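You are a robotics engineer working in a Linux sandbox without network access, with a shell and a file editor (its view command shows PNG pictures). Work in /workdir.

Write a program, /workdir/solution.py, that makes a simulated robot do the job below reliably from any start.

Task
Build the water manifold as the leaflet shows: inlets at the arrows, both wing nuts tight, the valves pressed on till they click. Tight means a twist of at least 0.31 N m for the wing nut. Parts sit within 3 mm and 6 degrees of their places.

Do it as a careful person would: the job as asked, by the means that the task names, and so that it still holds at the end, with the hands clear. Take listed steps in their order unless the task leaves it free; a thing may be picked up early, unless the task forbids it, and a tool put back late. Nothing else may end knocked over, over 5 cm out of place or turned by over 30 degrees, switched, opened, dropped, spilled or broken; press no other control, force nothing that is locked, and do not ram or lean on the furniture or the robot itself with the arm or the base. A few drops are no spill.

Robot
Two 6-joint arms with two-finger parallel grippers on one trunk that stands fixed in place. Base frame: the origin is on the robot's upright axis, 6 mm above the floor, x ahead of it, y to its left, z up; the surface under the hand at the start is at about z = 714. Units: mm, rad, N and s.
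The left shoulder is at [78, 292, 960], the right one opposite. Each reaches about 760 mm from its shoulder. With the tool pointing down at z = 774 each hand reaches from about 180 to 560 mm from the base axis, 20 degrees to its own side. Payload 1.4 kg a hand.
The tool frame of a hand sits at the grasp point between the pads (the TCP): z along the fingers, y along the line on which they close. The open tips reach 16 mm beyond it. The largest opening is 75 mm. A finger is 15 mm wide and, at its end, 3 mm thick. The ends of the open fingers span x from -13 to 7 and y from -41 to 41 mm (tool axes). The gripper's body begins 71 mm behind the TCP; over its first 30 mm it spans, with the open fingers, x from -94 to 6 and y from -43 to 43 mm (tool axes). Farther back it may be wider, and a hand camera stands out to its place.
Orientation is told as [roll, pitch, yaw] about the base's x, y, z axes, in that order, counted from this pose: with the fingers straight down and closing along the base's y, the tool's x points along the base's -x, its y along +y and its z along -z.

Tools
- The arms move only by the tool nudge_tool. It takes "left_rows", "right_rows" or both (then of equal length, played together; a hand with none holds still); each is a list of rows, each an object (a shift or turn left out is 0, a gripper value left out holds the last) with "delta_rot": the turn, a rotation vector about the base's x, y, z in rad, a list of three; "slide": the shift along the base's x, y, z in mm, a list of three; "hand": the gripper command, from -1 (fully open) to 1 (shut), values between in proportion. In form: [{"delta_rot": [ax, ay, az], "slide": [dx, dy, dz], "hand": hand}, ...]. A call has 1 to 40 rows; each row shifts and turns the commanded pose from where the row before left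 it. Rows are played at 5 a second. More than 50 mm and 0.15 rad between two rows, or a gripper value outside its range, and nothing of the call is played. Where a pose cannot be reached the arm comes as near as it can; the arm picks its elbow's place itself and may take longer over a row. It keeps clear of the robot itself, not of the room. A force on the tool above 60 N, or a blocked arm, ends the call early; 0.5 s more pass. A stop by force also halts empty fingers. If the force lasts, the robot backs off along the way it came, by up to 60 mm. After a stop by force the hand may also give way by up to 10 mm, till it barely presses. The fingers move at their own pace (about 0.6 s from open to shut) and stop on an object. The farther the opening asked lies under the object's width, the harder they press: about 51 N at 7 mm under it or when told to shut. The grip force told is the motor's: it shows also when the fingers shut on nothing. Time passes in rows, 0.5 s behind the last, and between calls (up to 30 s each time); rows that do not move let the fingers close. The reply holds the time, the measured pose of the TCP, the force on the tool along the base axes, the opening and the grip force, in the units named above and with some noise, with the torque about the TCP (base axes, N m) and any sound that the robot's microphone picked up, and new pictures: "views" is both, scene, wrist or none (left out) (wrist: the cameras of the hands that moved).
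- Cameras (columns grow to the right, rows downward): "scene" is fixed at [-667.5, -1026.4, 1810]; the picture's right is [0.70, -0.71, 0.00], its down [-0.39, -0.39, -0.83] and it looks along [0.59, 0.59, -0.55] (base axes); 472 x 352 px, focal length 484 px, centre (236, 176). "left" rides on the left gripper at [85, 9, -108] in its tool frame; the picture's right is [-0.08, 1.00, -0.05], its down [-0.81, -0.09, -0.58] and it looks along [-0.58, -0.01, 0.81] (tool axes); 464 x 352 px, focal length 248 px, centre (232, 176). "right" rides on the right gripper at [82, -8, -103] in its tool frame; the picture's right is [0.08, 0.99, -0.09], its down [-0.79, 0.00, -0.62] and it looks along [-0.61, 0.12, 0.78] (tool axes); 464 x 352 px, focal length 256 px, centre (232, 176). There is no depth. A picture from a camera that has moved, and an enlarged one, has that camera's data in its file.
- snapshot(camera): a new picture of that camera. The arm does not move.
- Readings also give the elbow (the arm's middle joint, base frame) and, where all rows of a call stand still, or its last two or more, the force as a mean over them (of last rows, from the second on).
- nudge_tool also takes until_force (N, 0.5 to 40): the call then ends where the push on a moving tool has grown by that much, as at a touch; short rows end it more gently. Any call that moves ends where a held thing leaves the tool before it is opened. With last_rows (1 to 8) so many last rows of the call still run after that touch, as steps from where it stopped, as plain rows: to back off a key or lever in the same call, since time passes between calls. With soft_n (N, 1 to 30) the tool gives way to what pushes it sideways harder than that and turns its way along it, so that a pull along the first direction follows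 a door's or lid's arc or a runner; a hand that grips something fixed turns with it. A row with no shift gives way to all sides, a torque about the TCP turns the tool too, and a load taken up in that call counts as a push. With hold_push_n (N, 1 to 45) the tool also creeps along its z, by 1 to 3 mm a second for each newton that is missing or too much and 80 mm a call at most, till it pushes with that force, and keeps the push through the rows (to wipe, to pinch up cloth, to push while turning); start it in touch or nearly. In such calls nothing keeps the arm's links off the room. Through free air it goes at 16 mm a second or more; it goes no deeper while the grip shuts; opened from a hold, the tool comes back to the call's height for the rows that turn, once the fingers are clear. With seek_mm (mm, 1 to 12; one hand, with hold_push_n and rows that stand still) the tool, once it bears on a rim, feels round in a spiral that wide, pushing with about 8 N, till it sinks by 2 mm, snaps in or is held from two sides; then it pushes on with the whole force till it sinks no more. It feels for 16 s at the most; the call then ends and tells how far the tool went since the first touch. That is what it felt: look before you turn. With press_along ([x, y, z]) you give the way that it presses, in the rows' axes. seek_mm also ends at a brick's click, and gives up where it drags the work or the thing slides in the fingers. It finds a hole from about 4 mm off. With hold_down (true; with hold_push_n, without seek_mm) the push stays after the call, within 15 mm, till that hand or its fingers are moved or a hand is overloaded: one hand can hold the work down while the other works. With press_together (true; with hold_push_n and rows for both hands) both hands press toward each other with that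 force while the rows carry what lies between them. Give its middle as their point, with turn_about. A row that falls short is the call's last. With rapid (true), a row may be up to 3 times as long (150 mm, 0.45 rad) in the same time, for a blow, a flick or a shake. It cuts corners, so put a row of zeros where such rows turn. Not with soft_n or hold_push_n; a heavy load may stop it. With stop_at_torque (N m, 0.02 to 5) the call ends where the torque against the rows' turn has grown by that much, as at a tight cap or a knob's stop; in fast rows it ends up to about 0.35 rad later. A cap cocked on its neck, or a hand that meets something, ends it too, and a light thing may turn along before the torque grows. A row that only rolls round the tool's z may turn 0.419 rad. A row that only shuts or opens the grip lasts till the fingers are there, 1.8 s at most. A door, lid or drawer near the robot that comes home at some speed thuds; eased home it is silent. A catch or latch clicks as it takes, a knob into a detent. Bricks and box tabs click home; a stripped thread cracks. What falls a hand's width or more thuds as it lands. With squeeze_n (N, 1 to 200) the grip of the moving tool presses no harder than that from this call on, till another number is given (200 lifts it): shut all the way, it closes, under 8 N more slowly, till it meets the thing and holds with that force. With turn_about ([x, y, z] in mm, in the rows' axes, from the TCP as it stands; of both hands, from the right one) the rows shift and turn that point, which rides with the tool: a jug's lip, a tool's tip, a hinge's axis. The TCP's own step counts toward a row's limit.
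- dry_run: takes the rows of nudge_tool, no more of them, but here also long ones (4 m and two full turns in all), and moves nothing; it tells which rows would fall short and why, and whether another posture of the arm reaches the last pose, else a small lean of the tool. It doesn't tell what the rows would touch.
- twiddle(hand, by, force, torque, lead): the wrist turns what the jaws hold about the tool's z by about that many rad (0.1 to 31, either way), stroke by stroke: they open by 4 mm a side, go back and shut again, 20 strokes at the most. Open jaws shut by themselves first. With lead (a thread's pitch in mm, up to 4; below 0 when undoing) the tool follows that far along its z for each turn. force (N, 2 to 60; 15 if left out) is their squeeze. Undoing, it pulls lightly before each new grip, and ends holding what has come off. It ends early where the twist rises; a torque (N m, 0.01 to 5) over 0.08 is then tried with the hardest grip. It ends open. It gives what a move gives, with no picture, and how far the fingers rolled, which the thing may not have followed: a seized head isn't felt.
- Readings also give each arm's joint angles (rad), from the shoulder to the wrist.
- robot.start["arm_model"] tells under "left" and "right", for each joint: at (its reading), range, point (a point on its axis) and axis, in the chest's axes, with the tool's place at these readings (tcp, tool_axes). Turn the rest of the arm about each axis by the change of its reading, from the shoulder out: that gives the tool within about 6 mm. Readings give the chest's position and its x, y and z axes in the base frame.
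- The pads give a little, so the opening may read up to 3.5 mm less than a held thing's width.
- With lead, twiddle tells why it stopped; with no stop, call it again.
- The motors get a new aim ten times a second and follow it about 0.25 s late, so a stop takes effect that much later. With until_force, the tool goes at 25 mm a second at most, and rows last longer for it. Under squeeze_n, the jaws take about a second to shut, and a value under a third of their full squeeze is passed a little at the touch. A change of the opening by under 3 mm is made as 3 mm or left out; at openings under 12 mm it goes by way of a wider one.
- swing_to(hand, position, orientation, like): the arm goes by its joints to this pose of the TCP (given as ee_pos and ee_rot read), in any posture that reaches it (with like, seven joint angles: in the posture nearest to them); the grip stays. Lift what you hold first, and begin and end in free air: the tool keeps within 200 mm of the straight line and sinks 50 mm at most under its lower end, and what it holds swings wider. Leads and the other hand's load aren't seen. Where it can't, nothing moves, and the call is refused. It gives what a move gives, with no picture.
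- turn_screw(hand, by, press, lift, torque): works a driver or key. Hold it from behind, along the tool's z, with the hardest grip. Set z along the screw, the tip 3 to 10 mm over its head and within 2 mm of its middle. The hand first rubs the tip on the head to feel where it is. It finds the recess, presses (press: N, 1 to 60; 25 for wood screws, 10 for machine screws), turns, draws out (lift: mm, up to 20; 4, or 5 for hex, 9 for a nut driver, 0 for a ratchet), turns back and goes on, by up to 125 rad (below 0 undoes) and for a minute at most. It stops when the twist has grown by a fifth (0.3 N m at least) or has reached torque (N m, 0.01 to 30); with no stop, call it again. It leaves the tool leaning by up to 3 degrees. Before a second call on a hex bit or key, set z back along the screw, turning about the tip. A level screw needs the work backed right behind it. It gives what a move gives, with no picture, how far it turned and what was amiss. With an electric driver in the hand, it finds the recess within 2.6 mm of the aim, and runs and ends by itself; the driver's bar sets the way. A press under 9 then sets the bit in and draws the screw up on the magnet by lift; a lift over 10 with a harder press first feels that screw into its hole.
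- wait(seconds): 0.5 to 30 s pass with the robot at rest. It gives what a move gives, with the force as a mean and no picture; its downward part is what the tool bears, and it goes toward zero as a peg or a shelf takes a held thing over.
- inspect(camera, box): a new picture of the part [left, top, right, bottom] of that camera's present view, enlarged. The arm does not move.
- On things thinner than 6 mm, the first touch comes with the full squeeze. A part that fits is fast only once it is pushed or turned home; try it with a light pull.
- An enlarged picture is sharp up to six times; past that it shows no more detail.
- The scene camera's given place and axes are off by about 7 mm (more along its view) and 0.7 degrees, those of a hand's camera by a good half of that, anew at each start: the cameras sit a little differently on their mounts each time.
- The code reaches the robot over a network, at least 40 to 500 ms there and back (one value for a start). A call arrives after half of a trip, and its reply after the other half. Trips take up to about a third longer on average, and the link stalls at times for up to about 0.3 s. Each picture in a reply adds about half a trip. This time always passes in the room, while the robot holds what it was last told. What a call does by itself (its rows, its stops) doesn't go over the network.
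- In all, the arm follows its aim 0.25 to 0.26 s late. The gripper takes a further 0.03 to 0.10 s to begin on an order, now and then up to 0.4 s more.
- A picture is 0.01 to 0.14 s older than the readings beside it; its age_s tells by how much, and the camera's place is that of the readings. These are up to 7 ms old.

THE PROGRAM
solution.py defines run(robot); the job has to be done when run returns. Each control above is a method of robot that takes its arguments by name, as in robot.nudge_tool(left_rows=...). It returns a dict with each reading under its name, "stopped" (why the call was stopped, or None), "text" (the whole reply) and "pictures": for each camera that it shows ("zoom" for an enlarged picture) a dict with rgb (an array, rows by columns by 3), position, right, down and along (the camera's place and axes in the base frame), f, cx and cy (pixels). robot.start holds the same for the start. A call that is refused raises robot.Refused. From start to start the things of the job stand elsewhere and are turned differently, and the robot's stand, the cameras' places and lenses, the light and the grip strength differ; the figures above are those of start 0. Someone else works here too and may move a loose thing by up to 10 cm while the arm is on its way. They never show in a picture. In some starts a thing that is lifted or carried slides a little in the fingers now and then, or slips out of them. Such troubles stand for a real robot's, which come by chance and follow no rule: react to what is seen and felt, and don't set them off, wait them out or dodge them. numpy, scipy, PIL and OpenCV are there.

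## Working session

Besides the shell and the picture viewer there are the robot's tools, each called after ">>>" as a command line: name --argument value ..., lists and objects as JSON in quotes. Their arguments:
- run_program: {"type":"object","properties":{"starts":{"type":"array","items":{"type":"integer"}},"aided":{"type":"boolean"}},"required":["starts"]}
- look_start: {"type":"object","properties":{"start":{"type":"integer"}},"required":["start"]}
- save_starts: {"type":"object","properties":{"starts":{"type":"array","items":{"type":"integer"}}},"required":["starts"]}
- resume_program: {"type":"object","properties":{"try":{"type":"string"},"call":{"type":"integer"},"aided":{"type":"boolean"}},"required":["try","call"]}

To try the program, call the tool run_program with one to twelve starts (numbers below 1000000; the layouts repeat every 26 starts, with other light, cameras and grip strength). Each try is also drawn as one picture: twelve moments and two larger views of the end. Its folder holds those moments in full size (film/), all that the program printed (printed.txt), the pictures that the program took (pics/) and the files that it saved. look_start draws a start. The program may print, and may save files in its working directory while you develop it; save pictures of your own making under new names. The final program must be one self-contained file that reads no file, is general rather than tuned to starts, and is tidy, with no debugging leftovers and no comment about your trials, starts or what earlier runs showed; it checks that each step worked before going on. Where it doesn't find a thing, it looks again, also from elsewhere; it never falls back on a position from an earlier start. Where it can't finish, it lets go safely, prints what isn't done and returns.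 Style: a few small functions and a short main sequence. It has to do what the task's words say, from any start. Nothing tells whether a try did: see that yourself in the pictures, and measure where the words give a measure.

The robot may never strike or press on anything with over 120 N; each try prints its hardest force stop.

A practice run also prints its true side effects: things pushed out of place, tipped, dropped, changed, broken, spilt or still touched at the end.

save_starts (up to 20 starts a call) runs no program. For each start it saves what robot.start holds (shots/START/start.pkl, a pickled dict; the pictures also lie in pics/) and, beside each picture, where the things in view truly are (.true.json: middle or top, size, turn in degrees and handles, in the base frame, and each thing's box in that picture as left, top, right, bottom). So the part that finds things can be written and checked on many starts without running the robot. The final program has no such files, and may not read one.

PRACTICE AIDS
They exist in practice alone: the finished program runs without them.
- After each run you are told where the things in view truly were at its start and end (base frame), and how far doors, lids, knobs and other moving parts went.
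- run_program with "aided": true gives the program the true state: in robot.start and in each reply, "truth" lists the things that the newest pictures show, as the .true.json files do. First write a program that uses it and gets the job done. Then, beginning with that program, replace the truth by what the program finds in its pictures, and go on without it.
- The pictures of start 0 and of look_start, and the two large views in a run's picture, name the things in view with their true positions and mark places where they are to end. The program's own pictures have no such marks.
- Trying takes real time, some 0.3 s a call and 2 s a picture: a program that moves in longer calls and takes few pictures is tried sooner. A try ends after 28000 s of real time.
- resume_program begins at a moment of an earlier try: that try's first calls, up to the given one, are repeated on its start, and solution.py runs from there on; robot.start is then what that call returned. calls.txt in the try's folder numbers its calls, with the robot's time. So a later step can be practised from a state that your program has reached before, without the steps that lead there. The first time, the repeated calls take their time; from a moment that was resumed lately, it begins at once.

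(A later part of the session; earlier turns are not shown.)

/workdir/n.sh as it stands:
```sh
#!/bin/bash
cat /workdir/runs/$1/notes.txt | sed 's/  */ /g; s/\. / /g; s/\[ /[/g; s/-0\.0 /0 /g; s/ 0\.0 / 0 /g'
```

```bash
cd /workdir && cat src/e_see.py src/f_plan.py
```

```text
# ---------------------------------------------------------------- finding things

PARKED = np.array([0.5, -0.45, 1.95, 1.3, 0, 0])
SIGHT = unit(np.array([0, -0.3, 1]))    # the middle of what a camera sees past the fingers, in its own axes


def patches(mask, least):
    """The middles of the mask's patches of at least so many pixels, largest first."""
    _, _, stats, middles = cv2.connectedComponentsWithStats(mask.astype(np.uint8))
    return [middles[i] for i in 1 + np.argsort(-stats[1:, 4]) if stats[i, 4] >= least]


def on_level(view, pixel, z):
    eye, ray = view.camera[:3, 3], view.rays(pixel)
    return eye + ray * (z - eye[2]) / ray[..., 2:]


def lookout(arm, target, distance, yaw=0, lean=-15):
    """Joint angles from which the camera sees the target, with the tool turned as nearly as it can as asked."""
    turns = sorted(itertools.product(range(-120, 121, 15), range(-15, 61, 5)),
                   key=lambda t: abs(t[0] - yaw) + 3 * abs(t[1] - lean))
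    tools = pose(target) @ np.array([leaning(*t) for t in turns]) @ pose(-carry(arm.mount, SIGHT * distance))
    return arm.joints(tools[np.argmax(np.minimum(arm.leeway(tools), 0.05))])


def mount_by_fingers(arm, view):
    """The camera's place on the tool as the open fingers in the view tell it, or None."""
    fingers = gripper(arm.opening, FINGER, 0)
    tool = view.camera @ inv(arm.mount)
    tool, share, _ = fit([view], fingers, slide(view, fingers, tool, 20)[0], spread=(6, 0.0001))
    return inv(tool) @ view.camera if share > 0.6 else None


def board_in(arm, view):
    """The pose of the backboard in a view, or None. Any two blue patches may be the ends of its COLD label."""
    hand, fits, eye = [(gripper(arm.opening, margin=4), arm.tool)], [], view.camera[:3, 3]
    ends = [on_level(view, pixel, 750) - eye for pixel in patches(view.tones[..., 2] > 0.45, 40)[:6]]
    for a, b in itertools.permutations(ends, 2):
        scale = 96 / np.linalg.norm(b - a)
        if 0.7 < scale < 1.4:
            guess = pose(eye + scale * (a + b) / 2, Z * np.arctan2(a[0] - b[0], b[1] - a[1])) @ pose((78, 0, -16))
            fits.append(fit([view], BOARD[0], guess, hand, (30, 0.1), (12, 10, 8, 5, 3, 2)))
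    T, share, _ = max(fits, key=lambda f: f[1], default=(None, 0, None))
    return T if share > 0.6 else None


def sight_board(arm, view, others=()):
    """Correct the arm's idea of where it is, and the view's, by what the view shows of the backboard."""
    others = [(gripper(arm.opening, margin=2), arm.tool), *others]
    for reach in (0, 30):
        T, _ = slide(view, *BOARD, reach, others, 2)
        T, share, information = fit([view], BOARD[0], T, others, (20, 0.05), (4 + reach / 3, 4, 3, 2))
        if share > 0.65 and merit(view, BOARD[0], T, share, others) > 40:
            arm.learn(T, information)
            view.camera = arm.camera
            return True
    return False


def parked(arm):
    return PARKED * [SIDES[arm.side], 1, 1, 1, 1, 1]


def find_board(arm):
    """Find the backboard, and by it and by the fingers how the arm and its camera truly stand."""
    side, mounts = SIDES[arm.side], []

    def look(*where):
        arm.move(lookout(arm, *where))
        view = arm.picture()
        mounts.extend(mount for mount in [mount_by_fingers(arm, view)] if mount is not None)
        arm.mount[:3, 3] = np.median(mounts or [arm.mount], 0)[:3, 3]
        view.camera = arm.camera
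        return view

    for x, y in ((400, 0), (480, 0), (320, 0), (420, 200), (420, -200)):
        T = board_in(arm, look((x, y, 750), 400, -30 * side, 5))
        if T is not None:
            break
    else:
        raise Trouble("the backboard was not found")
    level = pose(T[:3, 3], Z * np.arctan2(T[1, 0], T[0, 0]))
    arm.shoulder = inv(level) @ arm.shoulder
    arm.learn(inv(level) @ T, np.diag(np.repeat([3, 0.02], 3) ** -2))
    for distance, yaw, lean in ((300, -30, 15), (260, -30, -10), (300, 50, 0), (280, -100, 20), (300, 0, 40)):
        sight_board(arm, look((0, 20 * side, 30), distance, yaw * side, lean))


def floor_at(points):
    return np.where((np.abs(points[..., :2]) < (130, 360)).all(-1), 0, TABLE)


def near_board(point, margin):
    return (np.abs(point[:2]) - margin < (90, 150)).all()


def spots(view, part, known):
    """Pixels where a patch of the part's colour lies and none of the known things accounts for it.

    Only a part that has gone astray near the backboard is looked for on it, too.
    """
    middle = np.array([-100, 110, 150])
    usual = (cv2.medianBlur(np.clip(view.tones * 60 + middle, 0, 255).astype(np.uint8), 51) - middle) / 60
    contrast, blue = view.tones - usual, view.tones[..., 2] > 0.3
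    mask = {RED: contrast[..., 1] > 0.55, BLUE: blue, STEEL: (contrast[..., 2] > 0.17) & ~blue}[part.colour]

    def upon(grounds, mask):
        pixels, left = np.argwhere(mask)[:, ::-1], np.zeros(mask.shape, np.uint8)
        free = (np.abs(on_level(view, pixels, 0)[:, :2] - (60, 0)) < (275, 570)).all(1)
        for shift in ((0, 0), (3, 0), (-3, 0), (0, 3), (0, -3)):
            free &= np.isin(first_hit(known, view.camera[:3, 3], view.rays(pixels + shift))[1], grounds)
        left[tuple(pixels[free, ::-1].T)] = 1
        return left

    if not part.astray:
        return patches(upon(WOOD, mask), 20)
    if part.colour != STEEL:
        return patches(upon((WOOD, WHITE, BLACK, BRASS, STEEL, MIRROR), mask), 20)
    edges = upon(WHITE, np.hypot(*view.slopes)[..., 0] > 0.06)
    return patches(upon(WOOD, mask) | cv2.morphologyEx(edges, cv2.MORPH_CLOSE, np.ones((9, 9))), 20)


def merit(view, shape, T, share, others):
    """How much more of the shape's outline meets edges than would by chance."""
    return (share - 0.4) * len(outline(view, shape, T, others)[0])


def search(view, part, ray, others):
    """The pose of the part, lying about where the ray from the camera ends, that best fits the view, and its share."""
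    eye, guesses = view.camera[:3, 3], []
    point = eye + ray * (10 - eye[2]) / ray[2]
    floors, reach = ((16, 50), 24) if part.astray and near_board(point, 25) else ([floor_at(point)], 10)
    scale = 7 / np.sqrt(part.size)
    coarse, fine = view.shrunk(scale, point), view.shrunk(min(2.5 * scale, 2), point)
    for floor, stance, yaw in itertools.product(floors, part.stances, np.arange(0, 360, 9 * scale)):
        mark = carry(stance, part.mark)
        T = pose(eye + ray * (floor + mark[2] - eye[2]) / ray[2] - mark) @ spin(Z, yaw) @ stance
        guesses.append(slide(coarse, part.shape, T, reach, others[:1], 2))
    best = [T for T, _ in sorted(guesses, key=lambda g: -g[1])[:16 * len(floors)]]
    for picture, reaches, count in ((coarse, (3, 2), 5), (fine, (5, 3, 2, 2), 1)):
        fits = [fit([picture], part.shape, T, others, (6, 0.25), reaches)[:2] for T in best]
        fits.sort(key=lambda f: -merit(picture, part.shape, *f, others))
        best = [T for T, _ in fits[:count]]
    return fits[0]


# ---------------------------------------------------------------- planning

HOVER = 45


class Relief:
    """How high things stand over the table, on a 1 mm grid."""
    CORNER, CELLS = np.array([-400, -700]), np.array([900, 1400])

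    def __init__(self, things):
        self.grown = {0: np.full(self.CELLS, TABLE, np.float32)}
        solids = [carry(T, corners) for shape, T in [FIXTURES, *things] for corners in shape.corners]
        for corners in sorted(solids, key=lambda c: c[:, 2].max()):
            cells = np.int32(np.round(corners[:, :2] - self.CORNER))
            cv2.fillConvexPoly(self.grown[0], cv2.convexHull(cells[:, ::-1].copy()), corners[:, 2].max())

    def under(self, points, margin):
        """The height of the highest thing within a margin (mm) round each point."""
        if margin not in self.grown:
            self.grown[margin] = cv2.dilate(self.grown[0], cv2.getStructuringElement(cv2.MORPH_ELLIPSE, (2 * margin + 1,) * 2))
        cells = np.clip(points[..., :2] - self.CORNER + 0.5, 0, self.CELLS - 1).astype(int)
        return self.grown[margin][cells[..., 0], cells[..., 1]]

    def clearance(self, poses, points, margin):
        """The least height of the points over the relief, at each of the poses."""
        points = points @ poses[:, :3, :3].transpose(0, 2, 1) + poses[:, None, :3, 3]
        return (points[..., 2] - self.under(points, margin)).min(1)


def raised(T, height):
    return pose(Z * height) @ T


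def awkwardness(arm, relief, tools, width, grace=0):
    """A cost for each tool pose with the jaws round a width: endless where it can't be reached or hits something."""
    cost = np.full(len(tools), np.inf)
    index = np.flatnonzero((tools[:, 2, 2] < -0.3) & (np.abs(tools[:, 2, 1]) < (0.87 if width in (BAR_WIDTH, -PLAY) else 0.5)))
    index = index[arm.leeway(raised(tools[index], HOVER)) > -grace / 50]
    leeway = arm.leeway(tools[index])
    tight, roomy = (relief.clearance(tools[index], hand_points(width + PLAY), margin) for margin in (1, 5))
    lean, reach = np.arccos(np.clip(-tools[index, 2, 2], -1, 1)), np.linalg.norm((tools[index] - arm.base)[:, :2, 3], axis=1)
    cost[index] = lean ** 2 + (reach / 600) ** 6 + 10 * np.maximum(0.12 - leeway, 0) + 2 * (roomy < 0)
    cost[index[(leeway < -grace / 50) | (tight < -grace)]] = np.inf
    for q in arm.shunned:
        cost[index] += 2 * (np.abs(arm.joints(raised(tools[index], HOVER)) - q).max(1) < 0.15)
    return cost


def overlean(part, grasps):
    """The cost of fitting the part with the hand leaning as in these grasps."""
    return (np.maximum(np.degrees(np.arccos(np.clip(-grasps[..., 2, 2], -1, 1))) - part.slant, 0) / 6) ** 2


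def resting_places(part, relief, tries):
    """Free, flat spots for the part: pairs of the pose in which it is let go and that in which it comes to rest."""
    random, places, points = np.random.default_rng(tries), [], part.shape.points[::7]
    for _ in range(tries):
        stance, tilt = part.rests[random.integers(len(part.rests))]
        x, y, yaw = random.triangular(-175, -175, 140), random.uniform(-450, 450), 10 * random.integers(36)
        T = pose((x, y, 0)) @ spin(Z, yaw) @ part.stances[stance]
        T[0, 3] += max(TABLE_EDGE + 25 - carry(T, points)[:, 0].min(), 0)
        at = carry(T, points)
        foot, level = at[:, 2] < 2, floor_at(at).min()
        if (floor_at(at[foot] + np.sign(at[foot]) * 12) == level).all():
            if (relief.under(at, 12) <= level + np.where(foot, 0, at[:, 2])).all():
                tilted = T @ spin(unit(X + random.choice((0, 0, 0.3, -0.3)) * Y), tilt)
                places.append((raised(tilted, level - carry(tilted, points)[:, 2].min()), raised(T, level)))
    return places


class Plan:
    """The least awkward way to bring a part to one of its seats, in up to four moves by either arm."""

    def __init__(self, arms, part, relief, seats, stopovers, effort):
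        self.arms, self.part, self.relief, self.seats, self.origin = arms, part, relief, len(seats), len(seats + stopovers)
        pairs = [(T, T) for T in (*seats, *stopovers, part.T)] + resting_places(part, relief, 25 * effort)
        self.places, self.rests = map(np.array, zip(*pairs))
        self.left = np.where(np.arange(len(pairs)) < self.seats, 0, np.inf)
        putting, taking = self.costs(self.places[:effort]), self.costs(self.rests[self.seats:effort])
        putting[..., :self.seats] += overlean(part, part.grasps)[:, None]
        for _ in range(4):
            self.onward = (putting + self.left[:effort]).min(2)
            self.rate(slice(self.seats, effort), taking)

    def rate(self, some, taking):
        """Work out what is left to do from some of the resting places, given the costs of taking the part there."""
        rests = self.rests[some]
        tipping = 1 - np.vecdot(rests[:, :, 2], self.places[some, :, 2])
        brink = np.clip((TABLE_EDGE + 70 - rests[:, 0, 3]) / 40, 0, 1)
        way = np.linalg.norm((rests[:, None] - self.places[:self.seats]) * (self.part.size, 0, 0, 1), axis=(2, 3)).min(1)
        risk = 2.5 + 10 * tipping + 1.5 * brink + way / 300
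        self.left[some] = risk + (taking + self.onward[..., None]).min((0, 1))

    def costs(self, places, grace=0):
        """The cost of each arm's holding the part in each grasp at each of the places."""
        part = self.part
        cost = np.zeros((len(self.arms), len(part.grasps), len(places))) + part.costs[:, None]
        for (i, arm), width in itertools.product(enumerate(self.arms), set(part.widths)):
            some = part.widths == width
            tools = (places @ part.grasps[some, None]).reshape(-1, 4, 4)
            cost[i, some] += awkwardness(arm, self.relief, tools, width, grace).reshape(some.sum(), len(places))
        return cost

    def totals(self):
        """The cost of the whole way for each arm and first grasp; those that only just fail are a last resort."""
        strict, lenient = (self.costs(levelled(self.part)[None], grace)[..., 0] for grace in (0, 1.5))
        return np.minimum(strict, lenient + 2) + self.onward

    def cost(self):
        return self.totals().min()

    def grasp(self, inertia=2):
        """The arm, grasp and width with which to take the part from where it lies, or None."""
        T = levelled(self.part)
        away = [np.abs(arm.joints(raised(T, HOVER) @ self.part.grasps) - arm.q).max(1) for arm in self.arms]
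        total = self.totals() + inertia * np.minimum(away, 0.3)
        arm, index = np.unravel_index(total.argmin(), total.shape)
        if total.min() < np.inf:
            return self.arms[arm], inv(self.part.T) @ T @ self.part.grasps[index], self.part.widths[index]

    def destination(self, arm, grasp, width):
        """The number of the place to which to bring the part in the grasp that came about; the seats come first."""
        strict, lenient = (awkwardness(arm, self.relief, self.places @ grasp, width, grace) for grace in (0, 4))
        cost = (np.minimum(strict, lenient + 3) + lenient) / 2
        cost[:self.seats] += overlean(self.part, grasp) / 2
        fresh = [i for i in np.argsort(cost)[:80] if i > self.origin and self.left[i] == np.inf]
        self.rate(fresh, self.costs(self.rests[fresh]))
        cost += np.minimum(np.abs(arm.joints(raised(self.places, HOVER) @ grasp) - arm.q).max(1), 0.25) * 4
        cost += np.r_[self.left[:self.seats], np.minimum(self.left[self.seats:], 100)]
        cost[self.origin] = 200
        return cost.argmin()


def levelled(part):
    """The part's pose; for a lying wing nut, the nearest one in which it lies with its wings level."""
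    T = part.T
    if part.name != "wing nut" or T[2, 2] > 0.7:
        return T
    pitch, tips = 90 if T[2, 2] > -0.25 else 119, carry(T, 12 * Z)
    tips[2] = floor_at(tips) + WING_HEIGHT[pitch] if tips[2] < floor_at(tips) + 12 else tips[2]
    return pose(tips, Z * np.arctan2(T[0, 2], -T[1, 2])) @ spin(X, pitch) @ spin(Z, 180 * (T[2, 1] < 0)) @ pose(-12 * Z)
```

```bash
cd /workdir && cat src/g_job.py; cat src/x_dbg.py src/x_full.py src/x_res.py
```

```text
# ---------------------------------------------------------------- keeping track of the parts

LOOKOUTS = [(-20, -270), (90, -300), (-20, 270), (90, 300), (-120, 330), (0, 460), (200, 330), (-150, 120), (0, 0),
            (-150, -120), (-120, -330), (0, -460), (200, -330)]


class Job:
    """The arms, and where everything is known to be."""

    def __init__(self, robot):
        self.arms, self.parts, self.leaflet = [Arm(robot, side) for side in SIDES], kit(), None
        self.busy, self.lost = None, {}

    def placed(self, but=None):
        return [(part.shape, part.T) for part in self.parts if part.T is not None and part is not but]

    def relief(self, but=None):
        return Relief([BOARD, self.leaflet, *self.placed(but)])

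    def lose(self, part, T):
        part.T, part.astray, self.lost[part] = None, near_board(T[:3, 3], 55), T[:2, 3]

    def use(self, arm):
        """Get the other arm out of this one's way, and start this one afresh from where it stands."""
        if self.busy not in (None, arm):
            self.travel(self.busy, parked(self.busy))
            arm.relax()
        self.busy = arm

    def travel(self, arm, goal, part=None, grasp=None):
        """Go to the joint angles goal over everything in the way, perhaps with a part in the hand."""
        self.use(arm)
        points, relief = hand_points(round(arm.opening)), self.relief(part)
        if part is not None:
            points = np.vstack([points, carry(inv(grasp), part.shape.points[::7])])

        def room(path):
            tools = np.array([arm.base @ tool_at(q) for q in path])
            return np.c_[relief.clearance(tools, points, 20), 200 * arm.leeway(tools)]

        def climb(q):
            tools = np.array([raised(arm.base @ tool_at(q), height) for height in range(0, 120, 12)])
            enough = (room(arm.joints(tools))[:, 0] > 20) | np.r_[arm.leeway(tools[1:]) < 0, True]
            return [q, *arm.joints(tools[1:enough.argmax() + 1])]

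        for least in (0, 0.25):
            up, down = climb(arm.q), climb(goal)[::-1]
            needed = np.minimum(20, room([up[-1], down[0]]).min(0) - 2)
            over = max((arc(up[-1], down[0], lift) for lift in np.arange(least, 0.75, 0.05)),
                       key=lambda path: min((room(path) - needed).min(), 0))
            if arm.drive([*up[1:], *over, *down[1:]]):
                return True
        arm.shunned.append(goal)
        return False


def find_leaflet(job, arm):
    """Where the leaflet stands behind the backboard."""
    arm.move(lookout(arm, (170, 0, 0), 480, 0, 35))
    view, sheet = arm.picture(), leaflet()
    sight_board(arm, view)
    hand = [(gripper(arm.opening, margin=2), arm.tool)]
    fits = [fit([view], sheet, pose((x, y, -10)), hand, (15, 0.03), (12, 8, 4, 2))[:2]
            for x in (150, 180) for y in range(-200, 201, 25)]
    job.leaflet = sheet, max(fits, key=lambda f: merit(view, sheet, *f, hand))[0]


def visible(view, part, T, others):
    """The share of the part, at the pose T, that the view shows."""
    points, eye = carry(T, part.shape.points[::7]), view.camera[:3, 3]
    depth, _ = first_hit(others, eye, unit(points - eye))
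    return np.mean(view.shows(view.project(points)) & (depth > np.linalg.norm(points - eye, axis=1) - 2))


def refit(view, part, T, others):
    """The pose near T at which the view shows the part, or None."""
    middle, scale = carry(T, part.middle), 7 / np.sqrt(part.size)
    coarse, fine = view.shrunk(1.5 * scale, middle), view.shrunk(min(3 * scale, 2), middle)
    turns = range(0, 360, 15) if "valve" in part.name else range(-45, 46, 15) if part.name == "wing nut" else [0]
    guesses, fits = [slide(coarse, part.shape, T @ spin(Z, turn), 14, others, 2) for turn in turns], []
    for start, _ in [(T, 0), *sorted(guesses, key=lambda g: -merit(coarse, part.shape, *g, others))[:2]]:
        rough = fit([coarse], part.shape, start, others, (3, 0.1), (5, 3, 2))[0]
        fits.append(fit([fine], part.shape, rough, others, (3, 0.1), (4, 3, 2))[:2])
    T, share = max(fits, key=lambda f: merit(fine, part.shape, *f, others))
    return T if share > min(part.share - 0.05, 0.6) else None


def examine(job, arm, part, T):
    """Take a close look at a part that should be at T. Returns its pose, or None if it isn't there."""
    view = arm.picture(carry(T, part.middle), 1.6 * part.size)
    return refit(view, part, T, [(gripper(arm.opening), arm.tool), BOARD, *job.placed(part)])


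def grounded(part, T):
    """The pose T, moved onto the table or the job board if it is nearly there."""
    points = carry(T, part.shape.points)
    height = (points[:, 2] - floor_at(points)).min()
    return raised(T, -height) if abs(height) < 4 else T


def take_stock(job, arm):
    """Forget the loose parts that are no longer where the camera should see them, and look for all that are missing."""
    view = arm.picture()
    sight_board(arm, view, job.placed())
    hand = gripper(arm.opening, margin=2), arm.tool
    for part in job.parts:
        if part.T is not None and not part.fitted:
            others = [hand, BOARD, *job.placed(part)]
            if visible(view, part, part.T, others) > 0.8 and refit(view, part, part.T, others) is None:
                part.T = None
    for name in ("red bar", "blue bar", "red valve", "blue valve", "strap", "wing nut"):
        tried = []
        while missing := [part for part in job.parts if part.name == name and part.T is None]:
            part, others = max(missing, key=lambda part: part.astray), [hand, BOARD, job.leaflet, *job.placed()]
            fresh = [s for s in spots(view, part, others) if all(np.linalg.norm(s - t) > 5 for t in tried)]
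            if not fresh or len(tried) > 4:
                break
            tried.append(fresh[0])
            close = arm.picture(on_level(view, fresh[0], 10), 60 + 1.3 * part.size)
            T, share = search(close, part, view.rays(fresh[0]), others)
            if share > part.share and visible(close, part, T, others) > 0.7:
                part.T = grounded(part, T)


def look_at(job, x, y, yaw=0):
    arm = min(job.arms, key=lambda arm: np.linalg.norm(arm.base[:2, 3] - (x, y)) - 60 * (arm is job.busy))
    job.travel(arm, lookout(arm, (x, y, 0), 360 - abs(yaw), yaw))
    take_stock(job, arm)


def survey(job, enough):
    """Look for the parts just lost where they were last, then all over the table until enough() are found."""
    while job.lost:
        part, place = job.lost.popitem()
        for yaw in (0, 60, -60):
            if part.T is None:
                look_at(job, *place, yaw)
    for yaw, place in itertools.product((0, -60, 60), LOOKOUTS):
        if enough():
            return
        look_at(job, *place, yaw)


# ---- development hooks
import sys; sys.path.insert(0,'/workdir/dev')
from dbg import *
RB=[None]; NP=[0]
def show(T): return None if T is None else '[%s]'%' '.join('%.1f'%x for x in np.r_[T[:3,3],Rotation.from_matrix(T[:3,:3]).as_euler('xyz',degrees=True)])
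def diff(A,B): return None if B is None else '[%s]'%' '.join('%.1f'%x for x in between(A,B)*[1,1,1,57.3,57.3,57.3])
def say(*a): note('#%d t%.0f'%(RB[0].n,RB[0].t),*a)
def overlay(view,items,others,name):
    im=((view.rgb/255.)**.7*255).astype(np.uint8)
    for sh,T in items:
        idx,px,nm,ch=outline(view,sh,T,others)
        if not len(idx): continue
        off,tr=nearest_edges(view,px,nm,ch,3)
        for p,o,t in zip(px,off,tr): cv2.circle(im,tuple(np.round(p*16).astype(int)),10,(0,255,0) if abs(o)<1.5 and t>0.2 else (255,0,255),-1,cv2.LINE_AA,4)
    NP[0]+=1; cv2.putText(im,'%d %s'%(RB[0].n,name),(3,12),0,0.45,(255,255,0),1); os.makedirs('o',exist_ok=True); cv2.imwrite('o/%04d_%04d.jpg'%(RB[0].n,NP[0]),im[...,::-1])
def hook(name,after):
    f=globals()[name]
    def g(*a,**k):
        r=f(*a,**k); after(r,*a,**k); return r
    globals()[name]=g
def vkeep(view,part,T,others,**k): keep('v%04d'%RB[0].n,dict(rgb=view.rgb,f=view.f,cx=view.centre[0]+.5,cy=view.centre[1]+.5,camera=view.camera,part=part.name,T=T,tool=others[0][1],opening=JOB[0].busy.opening,placed=[(p.name,p.T) for p in JOB[0].parts if p.T is not None and p is not part],**k))
def _search(r,view,part,ray,others):
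    say('search',part.name,show(r[0]),'%.2f vis %.2f'%(r[1],visible(view,part,r[0],others))); overlay(view,[(part.shape,r[0])],others,'search %s %.2f'%(part.name,r[1])); vkeep(view,part,r[0],others,ray=ray)
def _refit(r,view,part,T,others):
    R=T if r is None else r; q=fit([view.shrunk(21/np.sqrt(part.size),carry(R,part.middle))],part.shape,R,others,(3,.1),(2,))[1]
    if sys._getframe(2).f_code.co_name!='take_stock' or r is None: say('refit',part.name,show(r),'d',diff(T,r),'%.2f'%q); overlay(view,[(part.shape,R)],others,'refit %s %.2f'%(part.name,q)); vkeep(view,part,T,others)
hook('search',_search); hook('refit',_refit)
hook('sight_board',lambda r,arm,view,others=():(r or say('sight failed'),overlay(view,[BOARD],[(gripper(arm.opening),arm.tool),*others],'board %s'%r)))
_learn=Arm.learn
CAL=[]
def learn(self,seen,inf): say('sight',self.side,diff(np.eye(4),seen)); CAL.append(dict(n=RB[0].n,side=self.side,motors=self.motors,slack=self.slack,camera=inv(seen)@self.camera,inf=inf,mount=self.mount.copy(),base=self.base,errors=self.errors,load=self.load,joints=self.reply[self.side+'_joint angles'])); _learn(self,seen,inf)
Arm.learn=learn
JOB=[None]
def checkpoint(job,name):
    arms=[{k:v for k,v in a.__dict__.items() if k not in('robot','lens')}|dict(lens=dict(rgb=a.lens.rgb,f=a.lens.f,cx=a.lens.centre[0]+.5,cy=a.lens.centre[1]+.5)) for a in job.arms]
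    keep('cp_'+name,dict(arms=arms,parts=[(p.T,p.fitted) for p in job.parts],leaflet=job.leaflet[1],busy=job.arms.index(job.busy),n=RB[0].n))
def restore(rb,path):
    d=pickle.load(open(path,'rb')); job=Job.__new__(Job); job.parts=kit(); job.arms=[]
    for a in d['arms']: A=Arm.__new__(Arm); A.__dict__.update(a,robot=rb,lens=View(a['lens'],np.eye(4))); job.arms.append(A)
    for p,(T,f) in zip(job.parts,d['parts'] if '/037' not in path else d['parts'][1::-1]+d['parts'][2:]): p.T,p.fitted=T,f
    job.leaflet=leaflet(),d['leaflet']; job.busy=job.arms[d['busy']]; job.lost={}; rb.n=d['n']; JOB[0]=job; return job
REC=[]
_play=Arm.play
def play(self,aims,hand=None,**o):
    r=_play(self,aims,hand,**o); REC.append(dict(n=RB[0].n,side=self.side,cmd=joints_at(self.aim),q=self.motors,F=self.force,M=np.array(self.reply[self.side+'_ft_torque']),ok=r,tool=self.tool,o=o))
    return r
Arm.play=play
def jac(q):
    T=tool_at(q); return np.array([between(T,tool_at(q+d)) for d in np.eye(6)*1e-5]).T*1e5
def state(arm,tag,ref=None):
    M=np.array(arm.reply[arm.side+'_ft_torque']); say(tag,show(arm.tool) if ref is None else diff(ref,arm.tool),'F',arm.force,'M',M,'lag',(joints_at(arm.aim)-arm.motors)*1000//1,'tau',jac(arm.motors).T@np.r_[arm.force/1000,M],'o',arm.opening)
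_read=Arm.read
def read(self,reply):
    _read(self,reply); ex=[l for l in reply['text'].split('\n') if l and not l.startswith(('t:','left_','right_','chest','right joints','left joints'))]
    if ex and RB[0].n: say('TEXT',' | '.join(ex).replace('; the commanded pose is now the measured one','').replace(', approached as far as the arm can','')[:300],[k for k in reply if 'sound' in k])
Arm.read=read

hook('take',lambda h,job,plan:say('take',plan.part.name,h and (h.arm.side,show(h.grasp),float(h.width),h.arm.opening,show(h.arm.tool))))
hook('best_push',lambda r,job,p,k:say('PUSH',p.name,show(p.T),show(r[1][0]),show(r[1][2])))
hook('insert',lambda r,hold,seat:say('insert',r,diff(seat,hold.T)))
hook('press_home',lambda r,hold:say('press',r,show(hold.T)))
hook('sight_nut',lambda r,job,arm,nut:0)
hook('stroke',lambda r,arm,hub,yaw,tw:say('stroke %.0f>%.0f'%(yaw,r[0]),r[1],arm.opening,'z %.1f'%[p for p in JOB[0].parts if p.name=='wing nut' and p.T is not None and gap(p.T,hub)[0]<20][0].T[2,3]))
hook('get_bearings',lambda r,job:(say('found',[(p.name,show(p.T)) for p in job.parts]),checkpoint(job,'0')))
hook('install',lambda p,job,name:(say('FITTED',name),checkpoint(job,str(sum(p.fitted for p in job.parts)))))
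def mhook(cls,name,after):
    f=getattr(cls,name)
    def g(*a,**k):
        r=f(*a,**k); after(r,*a,**k); return r
    setattr(cls,name,g)
mhook(Arm,'descend',lambda r,a,g,w:r or say('descend failed',diff(g,a.tool)))
mhook(Hold,'lower',lambda r,h,place,w:say('lower',diff(place,h.T),h.arm.force))
mhook(Hold,'wiggle',lambda r,h:say('wiggle',show(h.T)))
mhook(Plan,'destination',lambda r,pl,*a:say('dest',show(pl.places[r]),r-pl.seats,'%.1f'%pl.left[r]))
mhook(Plan,'cost',lambda r,pl:say('plan',pl.part.name,show(pl.part.T),'%.2f'%r))
mhook(Arm,'bear',lambda r,a,T,p,l:l[-1,2]<-20 and say('bear',l[-1,2],diff(T,a.tool),a.force,a.opening))
print=lambda *a:say('PRINT' if 'built' in a[0] else 'CRASH',*a)
_run=run; _Job=Job.__init__
def _init(self,robot): JOB[0]=self; _Job(self,robot)
Job.__init__=_init
def run(robot):
    RB[0]=Log(robot)
    try: _run(RB[0]); say('END')
    except Exception as e:
        import traceback; say('CRASH',repr(e),'' if isinstance(e,Trouble) else traceback.format_exc()[-700:])
    keep('rec',REC); keep('cal',CAL)
# resume from a checkpoint named in /workdir/resume.txt
def run(robot):
    RB[0]=Log(robot); job=restore(RB[0],open('/workdir/resume.txt').read().strip())
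    try: build(job); withdraw(job); say('END')
    except Exception as e:
        import traceback; say('CRASH',repr(e),'' if isinstance(e,Trouble) else traceback.format_exc()[-700:])
    keep('rec',REC)
```

```bash
cd /workdir && cat src/h_move.py
```

```text
# ---------------------------------------------------------------- taking and putting down

class Hold:
    """A part in a hand."""

    def __init__(self, job, arm, part, grasp, width):
        self.job, self.arm, self.part, self.grasp, self.width = job, arm, part, grasp, width

    T = property(lambda self: self.arm.tool @ inv(self.grasp))

    def check(self):
        """See where the hand is and how the part sits in it."""
        if self.arm.opening < self.width - 7:
            raise Slipped
        sight_board(self.arm, self.arm.picture(), [(self.part.shape, self.T), *self.job.placed(self.part)])
        seen = examine(self.job, self.arm, self.part, self.T)
        if seen is not None:
            self.grasp = inv(seen) @ self.arm.tool

    def wiggle(self):
        """Bear down lightly on the part while nudging it round and to and fro."""
        k = np.arange(1, 17)
        swell, none = np.sqrt(np.sin(np.pi * k / 17)), np.zeros(16)
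        self.arm.bear(self.arm.tool, self.T[:3, 3], np.c_[1.5 * swell * np.cos(1.26 * k), 1.5 * swell * np.sin(1.26 * k),
                                                          -np.minimum(k, 4), none, none, 300 * swell * np.sin(0.79 * k)])

    def lower(self, place, wiggles):
        """Let the part down to the place, wiggling where it catches. Returns how far above the place it stays."""
        for _ in range(10):
            before = self.T[2, 3] - place[2, 3]
            self.arm.line(raised(place, max(before - 8, -2)) @ self.grasp, 2, learn=False)
            height = self.T[2, 3] - place[2, 3]
            if height < 1.5 or (before - height < 3 and not wiggles):
                break
            if before - height < 3:
                self.wiggle()
                wiggles -= 1
        return height

    def carry_over(self, place, relief):
        """Carry the part towards a spot over the place. Tells whether it was there already."""
        above = hover(relief, place @ self.grasp, self.width)
        there = max(gap(self.arm.tool, above)) < 20
        if not there:
            self.job.travel(self.arm, self.arm.joints(above), self.part, self.grasp)
        return there

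    def put_down(self, place, rest):
        self.arm.line(raised(place, 8) @ self.grasp, 6)
        self.lower(place, 0)
        self.let_go(inv(place) @ rest)

    def let_go(self, fall=np.eye(4)):
        """Open the jaws, rise, and see where the part has stayed."""
        job, arm, part = self.job, self.arm, self.part
        part.T = self.T
        arm.relax()
        arm.set_jaws(roomy_opening(job.relief(part), part, self.grasp, self.width))
        part.T = part.T @ fall
        if abs(arm.tool[2, 1]) > 0.2:
            arm.line(arm.tool @ pose(-25 * Z), 4)
        arm.line(hover(job.relief(part), arm.tool, 75), 8)
        arm.set_jaws(75)
        sight_board(arm, arm.picture(), job.placed())
        locate(job, arm, part)


def locate(job, arm, part):
    """Note where a close look shows the part to be. Returns the pose as seen, or None if the part is gone."""
    seen = examine(job, arm, part, part.T)
    if seen is None:
        job.lose(part, part.T)
        take_stock(job, arm)
    else:
        part.T = grounded(part, seen)
    return seen


def roomy_opening(relief, part, grasp, width):
    """How far the jaws can well open round the part where it lies."""
    for opening in (width + 3 * PLAY, width + 2 * PLAY):
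        points = hand_points(opening)
        if relief.clearance((part.T @ grasp)[None], points, 4)[0] > -2 and part.shape.clearance(inv(grasp), points).min() > 2:
            return opening
    return width + PLAY


def hover(relief, T, opening):
    """A pose well above the tool pose T and above all that stands round it."""
    return raised(T, max(HOVER, 12 - relief.clearance(T[None], hand_points(opening), 10)[0]))


def approach(job, plan):
    """Bring a hand over the part and see it from there. Returns the arm, grasp, width and seen pose, or None."""
    part, seen = plan.part, None
    for inertia in (2, 4, 12, 36, 100):
        if part.T is None or (choice := plan.grasp(inertia)) is None:
            return None
        arm, grasp, width = choice
        opening = roomy_opening(plan.relief, part, grasp, width)
        above = hover(plan.relief, part.T @ grasp, opening)
        arm.set_jaws(opening)
        if seen is not None and max(gap(arm.tool, above)) < 12:
            return arm, grasp, width, seen
        seen = locate(job, arm, part) if job.travel(arm, arm.joints(above)) else None


def take(job, plan):
    """Pick the part up. Returns the hold, or None if that failed."""
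    part, found = plan.part, approach(job, plan)
    if found is None:
        return None
    arm, grasp, width, seen = found
    by_wings, above = width in (WING_SPAN, WING_WIDTH), hover(plan.relief, seen @ grasp, width + PLAY)
    arm.line(raised(seen @ grasp, 24), 6)
    arm.descend(raised(seen @ grasp, 4 * by_wings), 1.5)
    if by_wings:
        arm.line(raised(seen @ grasp, -3), 2, learn=False)
    job.lose(part, part.T)
    if gap(arm.tool, seen @ grasp)[0] < 7:
        arm.set_jaws(0, squeeze_n=SQUEEZE if by_wings else 200)
    reached = inv(seen) @ arm.tool
    reached[:3, 3] += grasp[:3, 1] * ((grasp - reached)[:3, 3] @ grasp[:3, 1])
    held = abs(arm.opening - width + 1) < 4
    if held:
        arm.load = part.weight
    else:
        arm.shunned.append(arm.joints(above))
        arm.set_jaws(max(width, arm.opening) + PLAY)
    arm.line(above, 8)
    return Hold(job, arm, part, reached, width) if held else None


def hindrance(part, relief, way):
    """How ill it would suit to push the part 30 mm that way: into things, next to them, or away from the robot."""
    at = np.array([carry(pose(way * length) @ part.T, part.shape.points[::5]) for length in (4, 9, 15, 22, 30)])
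    return (30 * np.mean(relief.under(at, 0) > at[..., 2] + 2) + 10 * np.mean(relief.under(at[-1], 14) > at[-1, :, 2] + 2)
            + 30 * (at[..., 0].min() < TABLE_EDGE + 20) + way[0] * max(part.T[0, 3], 20) / 20)


def best_push(job, part, seed, count=20000):
    """The arm and three tool poses of a stroke in which the shut fingertips get behind the part and push it free."""
    random, points, relief = np.random.default_rng(seed), carry(part.T, part.shape.points[::3]), job.relief(part)
    ways = np.array([spin(Z, yaw)[:3, 0] for yaw in range(0, 360, 15)])
    turns = np.array([spin(Z, side) @ spin(Y, -lean) @ leaning(yaw, 0) @ pose(-16 * Z)
                      for side in (-30, 0, 30) for lean in range(0, 51, 10) for yaw in range(-120, 121, 15)])
    index, bend, target = random.integers(24, size=count), random.integers(-3, 4, count), random.choice(points, count)
    inward, onward, offsets = ways[(index + bend) % 24], ways[index], points - target[:, None]
    lane = np.abs(np.vecdot(offsets, np.cross(Z, inward)[:, None])) < 5
    target += inward * np.where(lane & (offsets[..., 2] > -1), np.vecdot(offsets, inward[:, None]), 0).min(1)[:, None]
    tools = np.array([random.choice(turns, count)] * 3)
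    tools[..., :3, 3] += target + [-random.uniform(6, 20, (count, 1)) * inward, 2 * inward, 2 * inward + 22 * onward]
    cost = (np.array([hindrance(part, relief, way) for way in ways])[index] + np.abs(bend) / 8
            + np.abs(np.cross(onward, points.mean(0) - target)[:, 2]) / 6 + np.maximum(8 - (lane * offsets[..., 2]).max(1), 0))
    cost = cost + [sum(awkwardness(arm, ground, raised(some, -1), -PLAY) for ground, some in zip((job.relief(), relief, relief), tools)) / 2
                   for arm in job.arms]
    arm, best = np.unravel_index(cost.argmin(), cost.shape)
    if cost.min() == np.inf:
        raise Trouble(f"a {part.name} lies out of reach")
    return job.arms[arm], tools[:, best]


def dislodge(job, plan, attempt):
    """Push a part that lies too far off or too close to something, unless a closer look shows that it can be taken."""
    part, before = plan.part, carry(plan.part.T, plan.part.middle)
    arm, tools = best_push(job, part, attempt)
    job.travel(arm, arm.joints(hover(job.relief(), tools[0], 75)))
    seen = locate(job, arm, part)
    if seen is None or plan.grasp() is not None or np.linalg.norm(carry(seen, part.middle) - before) > 12:
        return
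    first, middle, last = pose(carry(seen, part.middle) - before) @ tools
    arm.set_jaws(0, squeeze_n=200)
    arm.line(raised(first, 25), 6)
    arm.descend(first, 2)
    for tool in (middle, last):
        arm.line(tool, 3, learn=False)
    arm.line(hover(plan.relief, arm.tool, 75), 8)
    arm.set_jaws(75)
    job.lose(part, arm.tool)


def deliver(plan, hold):
    """Carry the part to its seat, to a resting place or else back, and leave it there. Tells whether it went home."""
    for _ in range(6):
        hold.check()
        index = plan.destination(hold.arm, hold.grasp, hold.width)
        place = plan.places[index]
        if not hold.carry_over(place, plan.relief):
            continue
        if index >= plan.origin:
            break
        if insert(hold, place):
            home = "valve" not in hold.part.name or press_home(hold)
            hold.let_go()
            return home and index < plan.seats
        hold.arm.line(hover(plan.relief, place @ hold.grasp, hold.width), 6)
        hold.arm.shunned.append(hold.arm.q)
        plan.left[:plan.origin] = np.inf
    else:
        index = plan.origin
        hold.carry_over(plan.places[index], plan.relief)
    hold.put_down(plan.places[index], plan.rests[index])
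    return False


# ---------------------------------------------------------------- fitting

TWIST = 0.6    # N m as the wrist reads it: the 0.31 asked for, the joint's friction and a good margin


def insert(hold, seat):
    """Set the part into its seat, trying a little to each side where it catches. Tells whether it went in."""
    clear, short = min(STUD_TOP + 5 - seat[2, 3], 30), 2 if hold.part.name == "wing nut" else 3.2
    for x, y in ((0, 0), (0, 0), (1.2, 0), (-1.2, 0), (0, 1.5), (0, -1.5)):
        place = pose((x, y, 0)) @ seat
        hold.arm.line(raised(place, clear + 10) @ hold.grasp, 5)
        hold.check()
        hold.arm.descend(raised(place, clear) @ hold.grasp, 1.2)
        if hold.lower(place, 2) < short and gap(hold.T, seat)[0] < 6:
            return True
    return False


def press_home(hold):
    """Press the valve down harder and harder until it clicks. Tells whether it did."""
    arm, start, point = hold.arm, hold.arm.tool, hold.T[:3, 3]
    for force in range(8, 57, 8):
        went = arm.bear(start, point, np.outer(np.arange(force - 6, force + 1, 2), (0, 0, -1, 0, 0, 0)))
        clicked = "snap" in arm.news or "click" in arm.news
        if clicked or not went:
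            break
    arm.bear(start, point, np.outer(np.arange(force if went else 8, 5, -3), (0, 0, -1, 0, 0, 0)))
    return clicked


def swing(arm, hub, start, end):
    """Joint angles that swing the fingertips round the pose hub, from one yaw to another, as upright as the arm can."""
    path = []
    for yaw in np.linspace(start, end, int(abs(end - start) / 6) + 2)[1:]:
        tools = np.array([hub @ spin(Y, -lean) @ leaning(yaw, 0) @ pose((0.5, 0, -16)) for lean in range(36)])
        path.append(arm.joints(tools[np.argmax(np.minimum(arm.leeway(raised(tools, 10)), 0.02))]))
    return path


def sight_nut(job, arm, nut):
    """Note how high the nut stands on its stud, and how it is turned."""
    sight_board(arm, arm.picture(), job.placed(nut))
    foot, others = nut.T[:3, 3], [(gripper(arm.opening), arm.tool), BOARD, *job.placed(nut)]
    view = arm.picture(foot + 9 * Z, 70).shrunk(2, foot)
    guesses = [slide(view, nut.shape, pose(foot) @ spin(Z, yaw), 8, others) for yaw in range(0, 180, 6)]
    fits = [fit([view], nut.shape, T, others, (2, 0.05), (3, 2, 2))[:2] for T, _ in sorted(guesses, key=lambda g: -g[1])[:4]]
    seen = max(fits, key=lambda f: f[1])[0]
    nut.T = pose((*foot[:2], np.clip(seen[2, 3], NUT_SEAT, THREAD_START + 2))) @ spin(Z, heading(seen[:3, 0]))


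def stroke(arm, hub, yaw, twist):
    """Grip the nut's hub at that yaw and turn it on, in short steps once it drags.

    Returns the yaw and the twist reached; the twist is None if the fingers found no hold.
    """
    arm.drive(swing(arm, raised(hub, 10), 90, yaw))
    if arm.descend(arm.base @ tool_at(swing(arm, hub, yaw, yaw)[0]), 2):
        arm.set_jaws(0, squeeze_n=200)
    with contextlib.suppress(Slipped):
        while abs(arm.opening - HUB) < 4:
            start, yaw = yaw, max(yaw - (45 if twist < 0.25 else 12), -90)
            arm.drive(swing(arm, raised(hub, -1), start, yaw), learn=False)
            twist = arm.torque[2]
            if yaw == -90 or twist >= TWIST:
                return yaw, twist
    return yaw, None


def on_stud(part):
    return part.name == "wing nut" and gap(part.T, pose((0, np.sign(part.T[1, 3]) * BRACKET_Y, THREAD_START - 2)))[0] < 8


def tighten(job, nut):
    """Turn the nut down, half a turn at a time, until it is on the strap and twice in a row bears the twist."""
    nut.T = pose((0, np.sign(nut.T[1, 3]) * BRACKET_Y, nut.T[2, 3]))
    middle = np.r_[nut.T[:2, 3], NUT_SEAT + 5.5]
    arm = min(job.arms, key=lambda arm: np.linalg.norm(arm.base[:3, 3] - middle))
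    hub, twists, misses = pose(middle) @ spin(Z, heading(middle - arm.base[:3, 3])), [0], 0
    job.travel(arm, swing(arm, raised(hub, 30), 90, 90)[0])
    arm.set_jaws(52)
    for _ in range(30):
        sight_nut(job, arm, nut)
        hub[2, 3] = max(middle[2], nut.T[2, 3] + 1)
        yaw, twist = stroke(arm, hub, (heading(nut.T[:3, 0] @ hub[:3, :3]) + 60) % 180 - 72, twists[-1])
        twists, misses = (twists, misses + 1) if twist is None else ([*twists, twist], 0)
        arm.relax()
        arm.set_jaws(52)
        tight = min(twists[-2:]) >= TWIST and nut.T[2, 3] < NUT_SEAT + 4
        if tight or misses == 3 or min(twists[-5:]) >= TWIST:
            break
        arm.drive(swing(arm, raised(hub, 10), yaw, 90))
    arm.line(raised(arm.tool, 30), 8)
    if misses == 3:
        locate(job, arm, nut)
    elif not tight:
        raise Trouble("a wing nut does not screw down")
    return tight


def seats(job, part):
    """The poses in which the part may be fitted and that are still free."""
    if "bar" in part.name:
        poses = [pose((BAR_X[part.colour], 0, BAR_SEAT)) @ spin(Z, 90)]
    elif "valve" in part.name:
        poses = [pose((BAR_X[part.colour], y, VALVE_SEAT)) @ spin(Z, 180) for y in both(STUB_Y)]
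    else:
        z, step = (STRAP_SEAT, 180) if part.name == "strap" else (THREAD_START, 15)
        poses = [pose((0, y, z)) @ spin(Z, yaw) for y in both(BRACKET_Y) for yaw in range(0, 360, step)]
    taken = [other.T[1, 3] > 0 for other in job.parts if other.fitted and other.name == part.name]
    return [T for T in poses if (T[1, 3] > 0) not in taken]


def stopovers(job, part):
    """The first bar may change hands in the other one's seat."""
    return [] if any(other.fitted for other in job.parts) else [pose((-BAR_X[part.colour], 0, BAR_SEAT)) @ spin(Z, 90)]


def advance(job, part, plan, attempt):
    """Make one move of the plan. Tells whether the part is now fitted and seen to sit in its place."""
    if on_stud(part):
        return tighten(job, part)
    if plan.grasp() is None:
        dislodge(job, plan, attempt)
        return False
    hold = take(job, plan)
    if hold is None or not deliver(plan, hold) or part.T is None:
        return False
    if part.name == "wing nut":
        return on_stud(part) and tighten(job, part)
    return any(gap(part.T, T)[0] < 4.5 and gap(part.T, T)[1] < 10 for T in plan.places[:plan.seats])


def install(job, name):
    """Fit the handiest loose part of that name."""
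    loose = [part for part in job.parts if part.name == name and not part.fitted]
    for move in range(16):
        survey(job, lambda: any(part.T is not None for part in loose))
        plans = [Plan(job.arms, part, job.relief(part), seats(job, part), stopovers(job, part), 200 + 30 * move)
                 for part in loose if part.T is not None]
        if not plans:
            raise Trouble(f"a {name} was not found")
        plan = min(plans, key=lambda plan: 0 if on_stud(plan.part) else plan.cost())
        try:
            plan.part.fitted = advance(job, plan.part, plan, move)
        except Slipped:
            job.lose(plan.part, job.busy.tool)
            job.busy.set_jaws(job.busy.opening + 2 * PLAY)
            job.busy.line(raised(job.busy.tool, 30), 10)
        job.busy.set_jaws(75)
        if plan.part.fitted:
            return
    raise Trouble(f"a {name} could not be fitted")


# ---------------------------------------------------------------- the job

def get_bearings(job):
    """Find the backboard with both cameras, then the leaflet and the parts."""
    left, right = job.arms
    for arm in job.arms:
        arm.move(parked(arm))
    find_board(left)
    find_leaflet(job, left)
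    left.move(parked(left))
    find_board(right)
    job.busy, looks = right, itertools.count()
    survey(job, lambda: next(looks) == len(LOOKOUTS) or len(job.placed()) == len(job.parts))


def build(job):
    for name in [part.name for part in job.parts if not part.fitted]:
        install(job, name)


def withdraw(job):
    """Open the hand that worked last and draw it back from the work."""
    if job.busy is not None:
        job.busy.set_jaws(75)
        job.travel(job.busy, parked(job.busy))


def run(robot):
    job = Job(robot)
    try:
        get_bearings(job)
        build(job)
        print("The manifold is built: both wing nuts are tight and all four valves have clicked.")
    except (Trouble, robot.Refused) as trouble:
        print(f"Stopped: {trouble}. Not fitted:", ", ".join(part.name for part in job.parts if not part.fitted))
    withdraw(job)
```

```bash
cd /workdir && cat dev/an37.py; cat dev/off.py; cat dev/ed.py; cat s.py; cat v.sh; cat mo2.py; ls dev runs | head -150
```

```text
exec(open('/workdir/dev/off.py').read())
import glob,re
K={p.name:p for p in kit()}
def load(f):
    d=pickle.load(open(f,'rb')); v=View(d,d['camera']); return d,v,K[d['part']],[(gripper(d['opening']),d['tool']),BOARD,*[(K[n].shape,T) for n,T in d['placed']]]
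def cases(runs,what):
    for r in runs:
      for dd in sorted(glob.glob('/workdir/runs/%s*'%r)):
        for l in open(dd+'/notes.txt'):
            m=re.match(r'#(\d+) \S+ refit .*%s \[.*\] d \[(.*)\]'%what,l)
            if m: yield dd,int(m.group(1)),np.array(m.group(2).split(),float)
if __name__=='__main__':
  print([(w,int((K['wing nut'].widths==w).sum())) for w in set(K['wing nut'].widths.tolist())],len(K['red bar'].grasps))
  for dd,n,d in cases(['041'],'valve'):
    if np.linalg.norm(d[3:])>9: print(dd[-2:],n,int(np.linalg.norm(d[3:])),end='; ')
# offline: load solution.py with a fake robot
import sys,os,types,time
os.makedirs('/tmp/off',exist_ok=True); os.chdir('/tmp/off')
exec(compile(open('/workdir/solution.py').read(),'/workdir/solution.py','exec'))
RB[0]=types.SimpleNamespace(n=0,t=0)
import builtins; print=note=builtins.print; sys.tracebacklimit=4
def sub(f,a,b):
    f='/workdir/src/'+f; s=open(f).read(); assert s.count(a)==1,(f,s.count(a),a); open(f,'w').write(s.replace(a,b,1))
def swap(f,name,new):
    """replace a top-level def/class"""
    import re
    f='/workdir/src/'+f; s=open(f).read(); m=re.search(r'^(def|class) %s\b.*?(?=^\n\n\S|\Z)'%name,s,re.S|re.M); assert m,name
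    open(f,'w').write(s[:m.start()]+new.strip('\n')+'\n'+s[m.end():] if new else s[:m.start()]+s[m.end()+2:])
import sys,glob,re,collections
# s.py 037 -> one line per start
for d in sorted(glob.glob('/workdir/runs/%s*'%sys.argv[1]),key=lambda d:int(d.split('start')[1])):
    L=open(d+'/notes.txt').read().split('\n'); L=[l for l in L if l]
    c=lambda p:[l.split()[0][1:] for l in L if re.search(p,l)]
    end=[l for l in L if 'CRASH' in l or ' END' in l]
    out=[d.split('/')[-1],'fit %d'%len(c('FITTED')),'takes %d'%len(c(r"take .*\('"))]
    for n,p in(('notake',r'take .*None'),('norefit','refit.* None d'),('reach','out of reach'),('stop','TEXT.*(stopped|blocked)'),('heard',r'heard: (?!snap \[)'),('noins','insert False'),('nopress','press False'),('miss','stroke.*None'),('slip','left the tool|SLIP')):
        x=c(p)
        if x: out.append('%s:%s'%(n,','.join(x[:5])+('+%d'%(len(x)-5) if len(x)>5 else '')))
    print(*out,'|',end[0][:110] if end else 'NO END')
#!/bin/bash
# v.sh RUN a b [pattern-to-drop]
./n.sh $1/ 2>/dev/null | awk -v a=$2 -v b=$3 '{n=substr($1,2)+0} n>=a&&n<=b' | grep -v " sight [lr]${4:+\|$4}" | sed 's/ t[0-9]* / /; s/wing nut/nut/' | cut -c1-${W:-140}
import sys,glob,cv2,numpy as np
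# mo2.py run:n,n ... -> overlays
ims=[cv2.imread(sorted(glob.glob('/workdir/runs/%s/o/%04d_*.jpg'%(a.split(':')[0],int(n))))[-1]) for a in sys.argv[1:] for n in a.split(':')[1].split(',')]
cols=3 if len(ims)<=9 else 4
if cols==4: ims=[cv2.resize(i,(348,264),interpolation=cv2.INTER_AREA) for i in ims]
h,w=ims[0].shape[:2]; M=np.zeros((-(-len(ims)//cols)*h,min(cols,len(ims))*w,3),np.uint8)
for k,i in enumerate(ims): M[k//cols*h:,k%cols*w:][:h,:w]=cv2.resize(i,(w,h))
cv2.imwrite('/workdir/pics/m.png',M)
dev:
__pycache__
an10.py
an11.py
an12.py
an13.py
an14.py
an15.py
an16.py
an20.py
an21.py
an22.py
an23.py
an24.py
an25.py
an26.py
an27.py
an28.py
an29.py
an30.py
an31.py
an32.py
an33.py
an34.py
an35.py
an36.py
an37.py
an7.py
an8.py
an9.py
ba0.py
base.py
board2.pkl
boardT.pkl
cal2.pkl
cams0.pkl
dbg.py
e1.py
ed.py
eng.py
fT.pkl
hist.pkl
m_board.py
m_finger.py
m_parts.py
m_small.py
nv.py
off.py
rec.py
rec2.py
slips.py
t1.py
t10.py
t11.py
t12.py
t13.py
t14.py
t2.py
t3.py
t4.py
t5.py
t6.py
t7.py
t8.py
t9.py
tri.py
vw.py

runs:
004_start3
005_start0
006_start0
007_start0
008_start0
008_start14
008_start3
008_start8
009_start3
009_start8
010_start0
011_start3
012_start0
013_start0
013_start3
014_start0
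015_start0
015_start1
015_start10
015_start11
015_start2
015_start3
015_start4
015_start5
015_start6
015_start7
015_start8
015_start9
016_start0
016_start13
016_start22
017_start0
018_start0
019_start0
020_start0
021_start0
022_start0
023_start0
024_start0
025_start0
026_start0
027_start0
028_start0
029_start0
030_start0
031_start0
032_start0
033_start0
034_start0
034_start2
034_start7
035_start0
036_start0
037_start1
037_start10
037_start11
037_start12
037_start2
037_start3
037_start4
037_start5
037_start6
037_start7
037_start8
037_start9
038_start1
038_start6
039_start13
039_start14
039_start15
039_start16
039_start17
039_start18
039_start19
039_start20
039_start21
039_start22
039_start23
039_start24
040_start17
040_start19
```

```bash
cd /workdir && python3 mo2.py 041_start18:990,1047,1074,1103,1228,1247 041_start19:838,841,853 041_start22:805,815 041_start25:763 && W=150 ./v.sh 041_start18 985 1110 | grep -i "refit\|take\|dest\|insert\|press" | head -50
```

```text
#990 refit red valve [45.1 -39.6 97.3 3.8 2.2 0.6] d [-1.1 1.8 1.6 3.0 -6.5 179.1] 0.48
#1022 refit red valve [-55.2 38.8 68.4 0.2 2.3 16.7] d [-1.3 1.9 1.0 1.3 1.0 -28.9] 0.79
#1043 insert False [-120.9 89.3 -0.1 -3.6 -1.9 -160.1]
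#1047 refit red valve [-81.0 44.3 58.2 -1.2 -4.6 -145.8] d [-2.2 0.2 -0.2 -9.6 -4.5 -165.4] 0.70
#1047 dest [-106.0 -257.4 0.1 0 0.0 100.0] 127 3.3
#1050 refit red valve [-107.0 -255.4 44.9 -0.8 -0.9 99.1] d [0.2 1.4 -0.6 1.3 -0.2 -0.3] 0.71
#1050 dest [-106.0 -257.4 0.1 0 0.0 100.0] 127 3.3
#1059 refit red valve [-105.0 -254.5 3.9 0.3 -0.2 100.6] d [0.9 4.6 -1.0 0.6 0.4 0.5] 0.97
#1062 refit red valve [-105.3 -255.4 2.9 0.4 0.2 100.7] d [-0.3 -0.8 2.9 -0.3 0 0.2] 0.98
#1066 take red valve ('right', '[1.2 -1.2 54.6 -179.9 -20.1 134.9]', 23.8, 23.0, '[-104.9 -253.6 103.7 179.9 -20.6 -124.3]')
#1068 refit red valve [-105.3 -255.3 48.8 -0.3 0.8 100.1] d [1.0 0 -0.3 -0.4 -0.9 -0.7] 1.00
#1068 dest [42.0 -45.0 58.5 0 0.0 180.0] -1 0.0
#1071 refit red valve [42.4 -44.0 107.6 -0.6 0.3 -179.0] d [-0.1 0.3 -0.1 0.3 0.1 0.8] 0.95
#1071 dest [42.0 -45.0 58.5 0 0.0 180.0] -1 0.0
#1074 refit red valve [41.9 -44.4 84.3 -0.2 0.4 44.9] d [-0.3 -0.4 0 -0.2 -0.2 -135.1] 0.93
#1103 refit red valve [-64.6 25.0 60.7 5.9 -1.8 -147.0] d [-0.5 0.2 0.1 -4.7 14.3 133.7] 0.97
```

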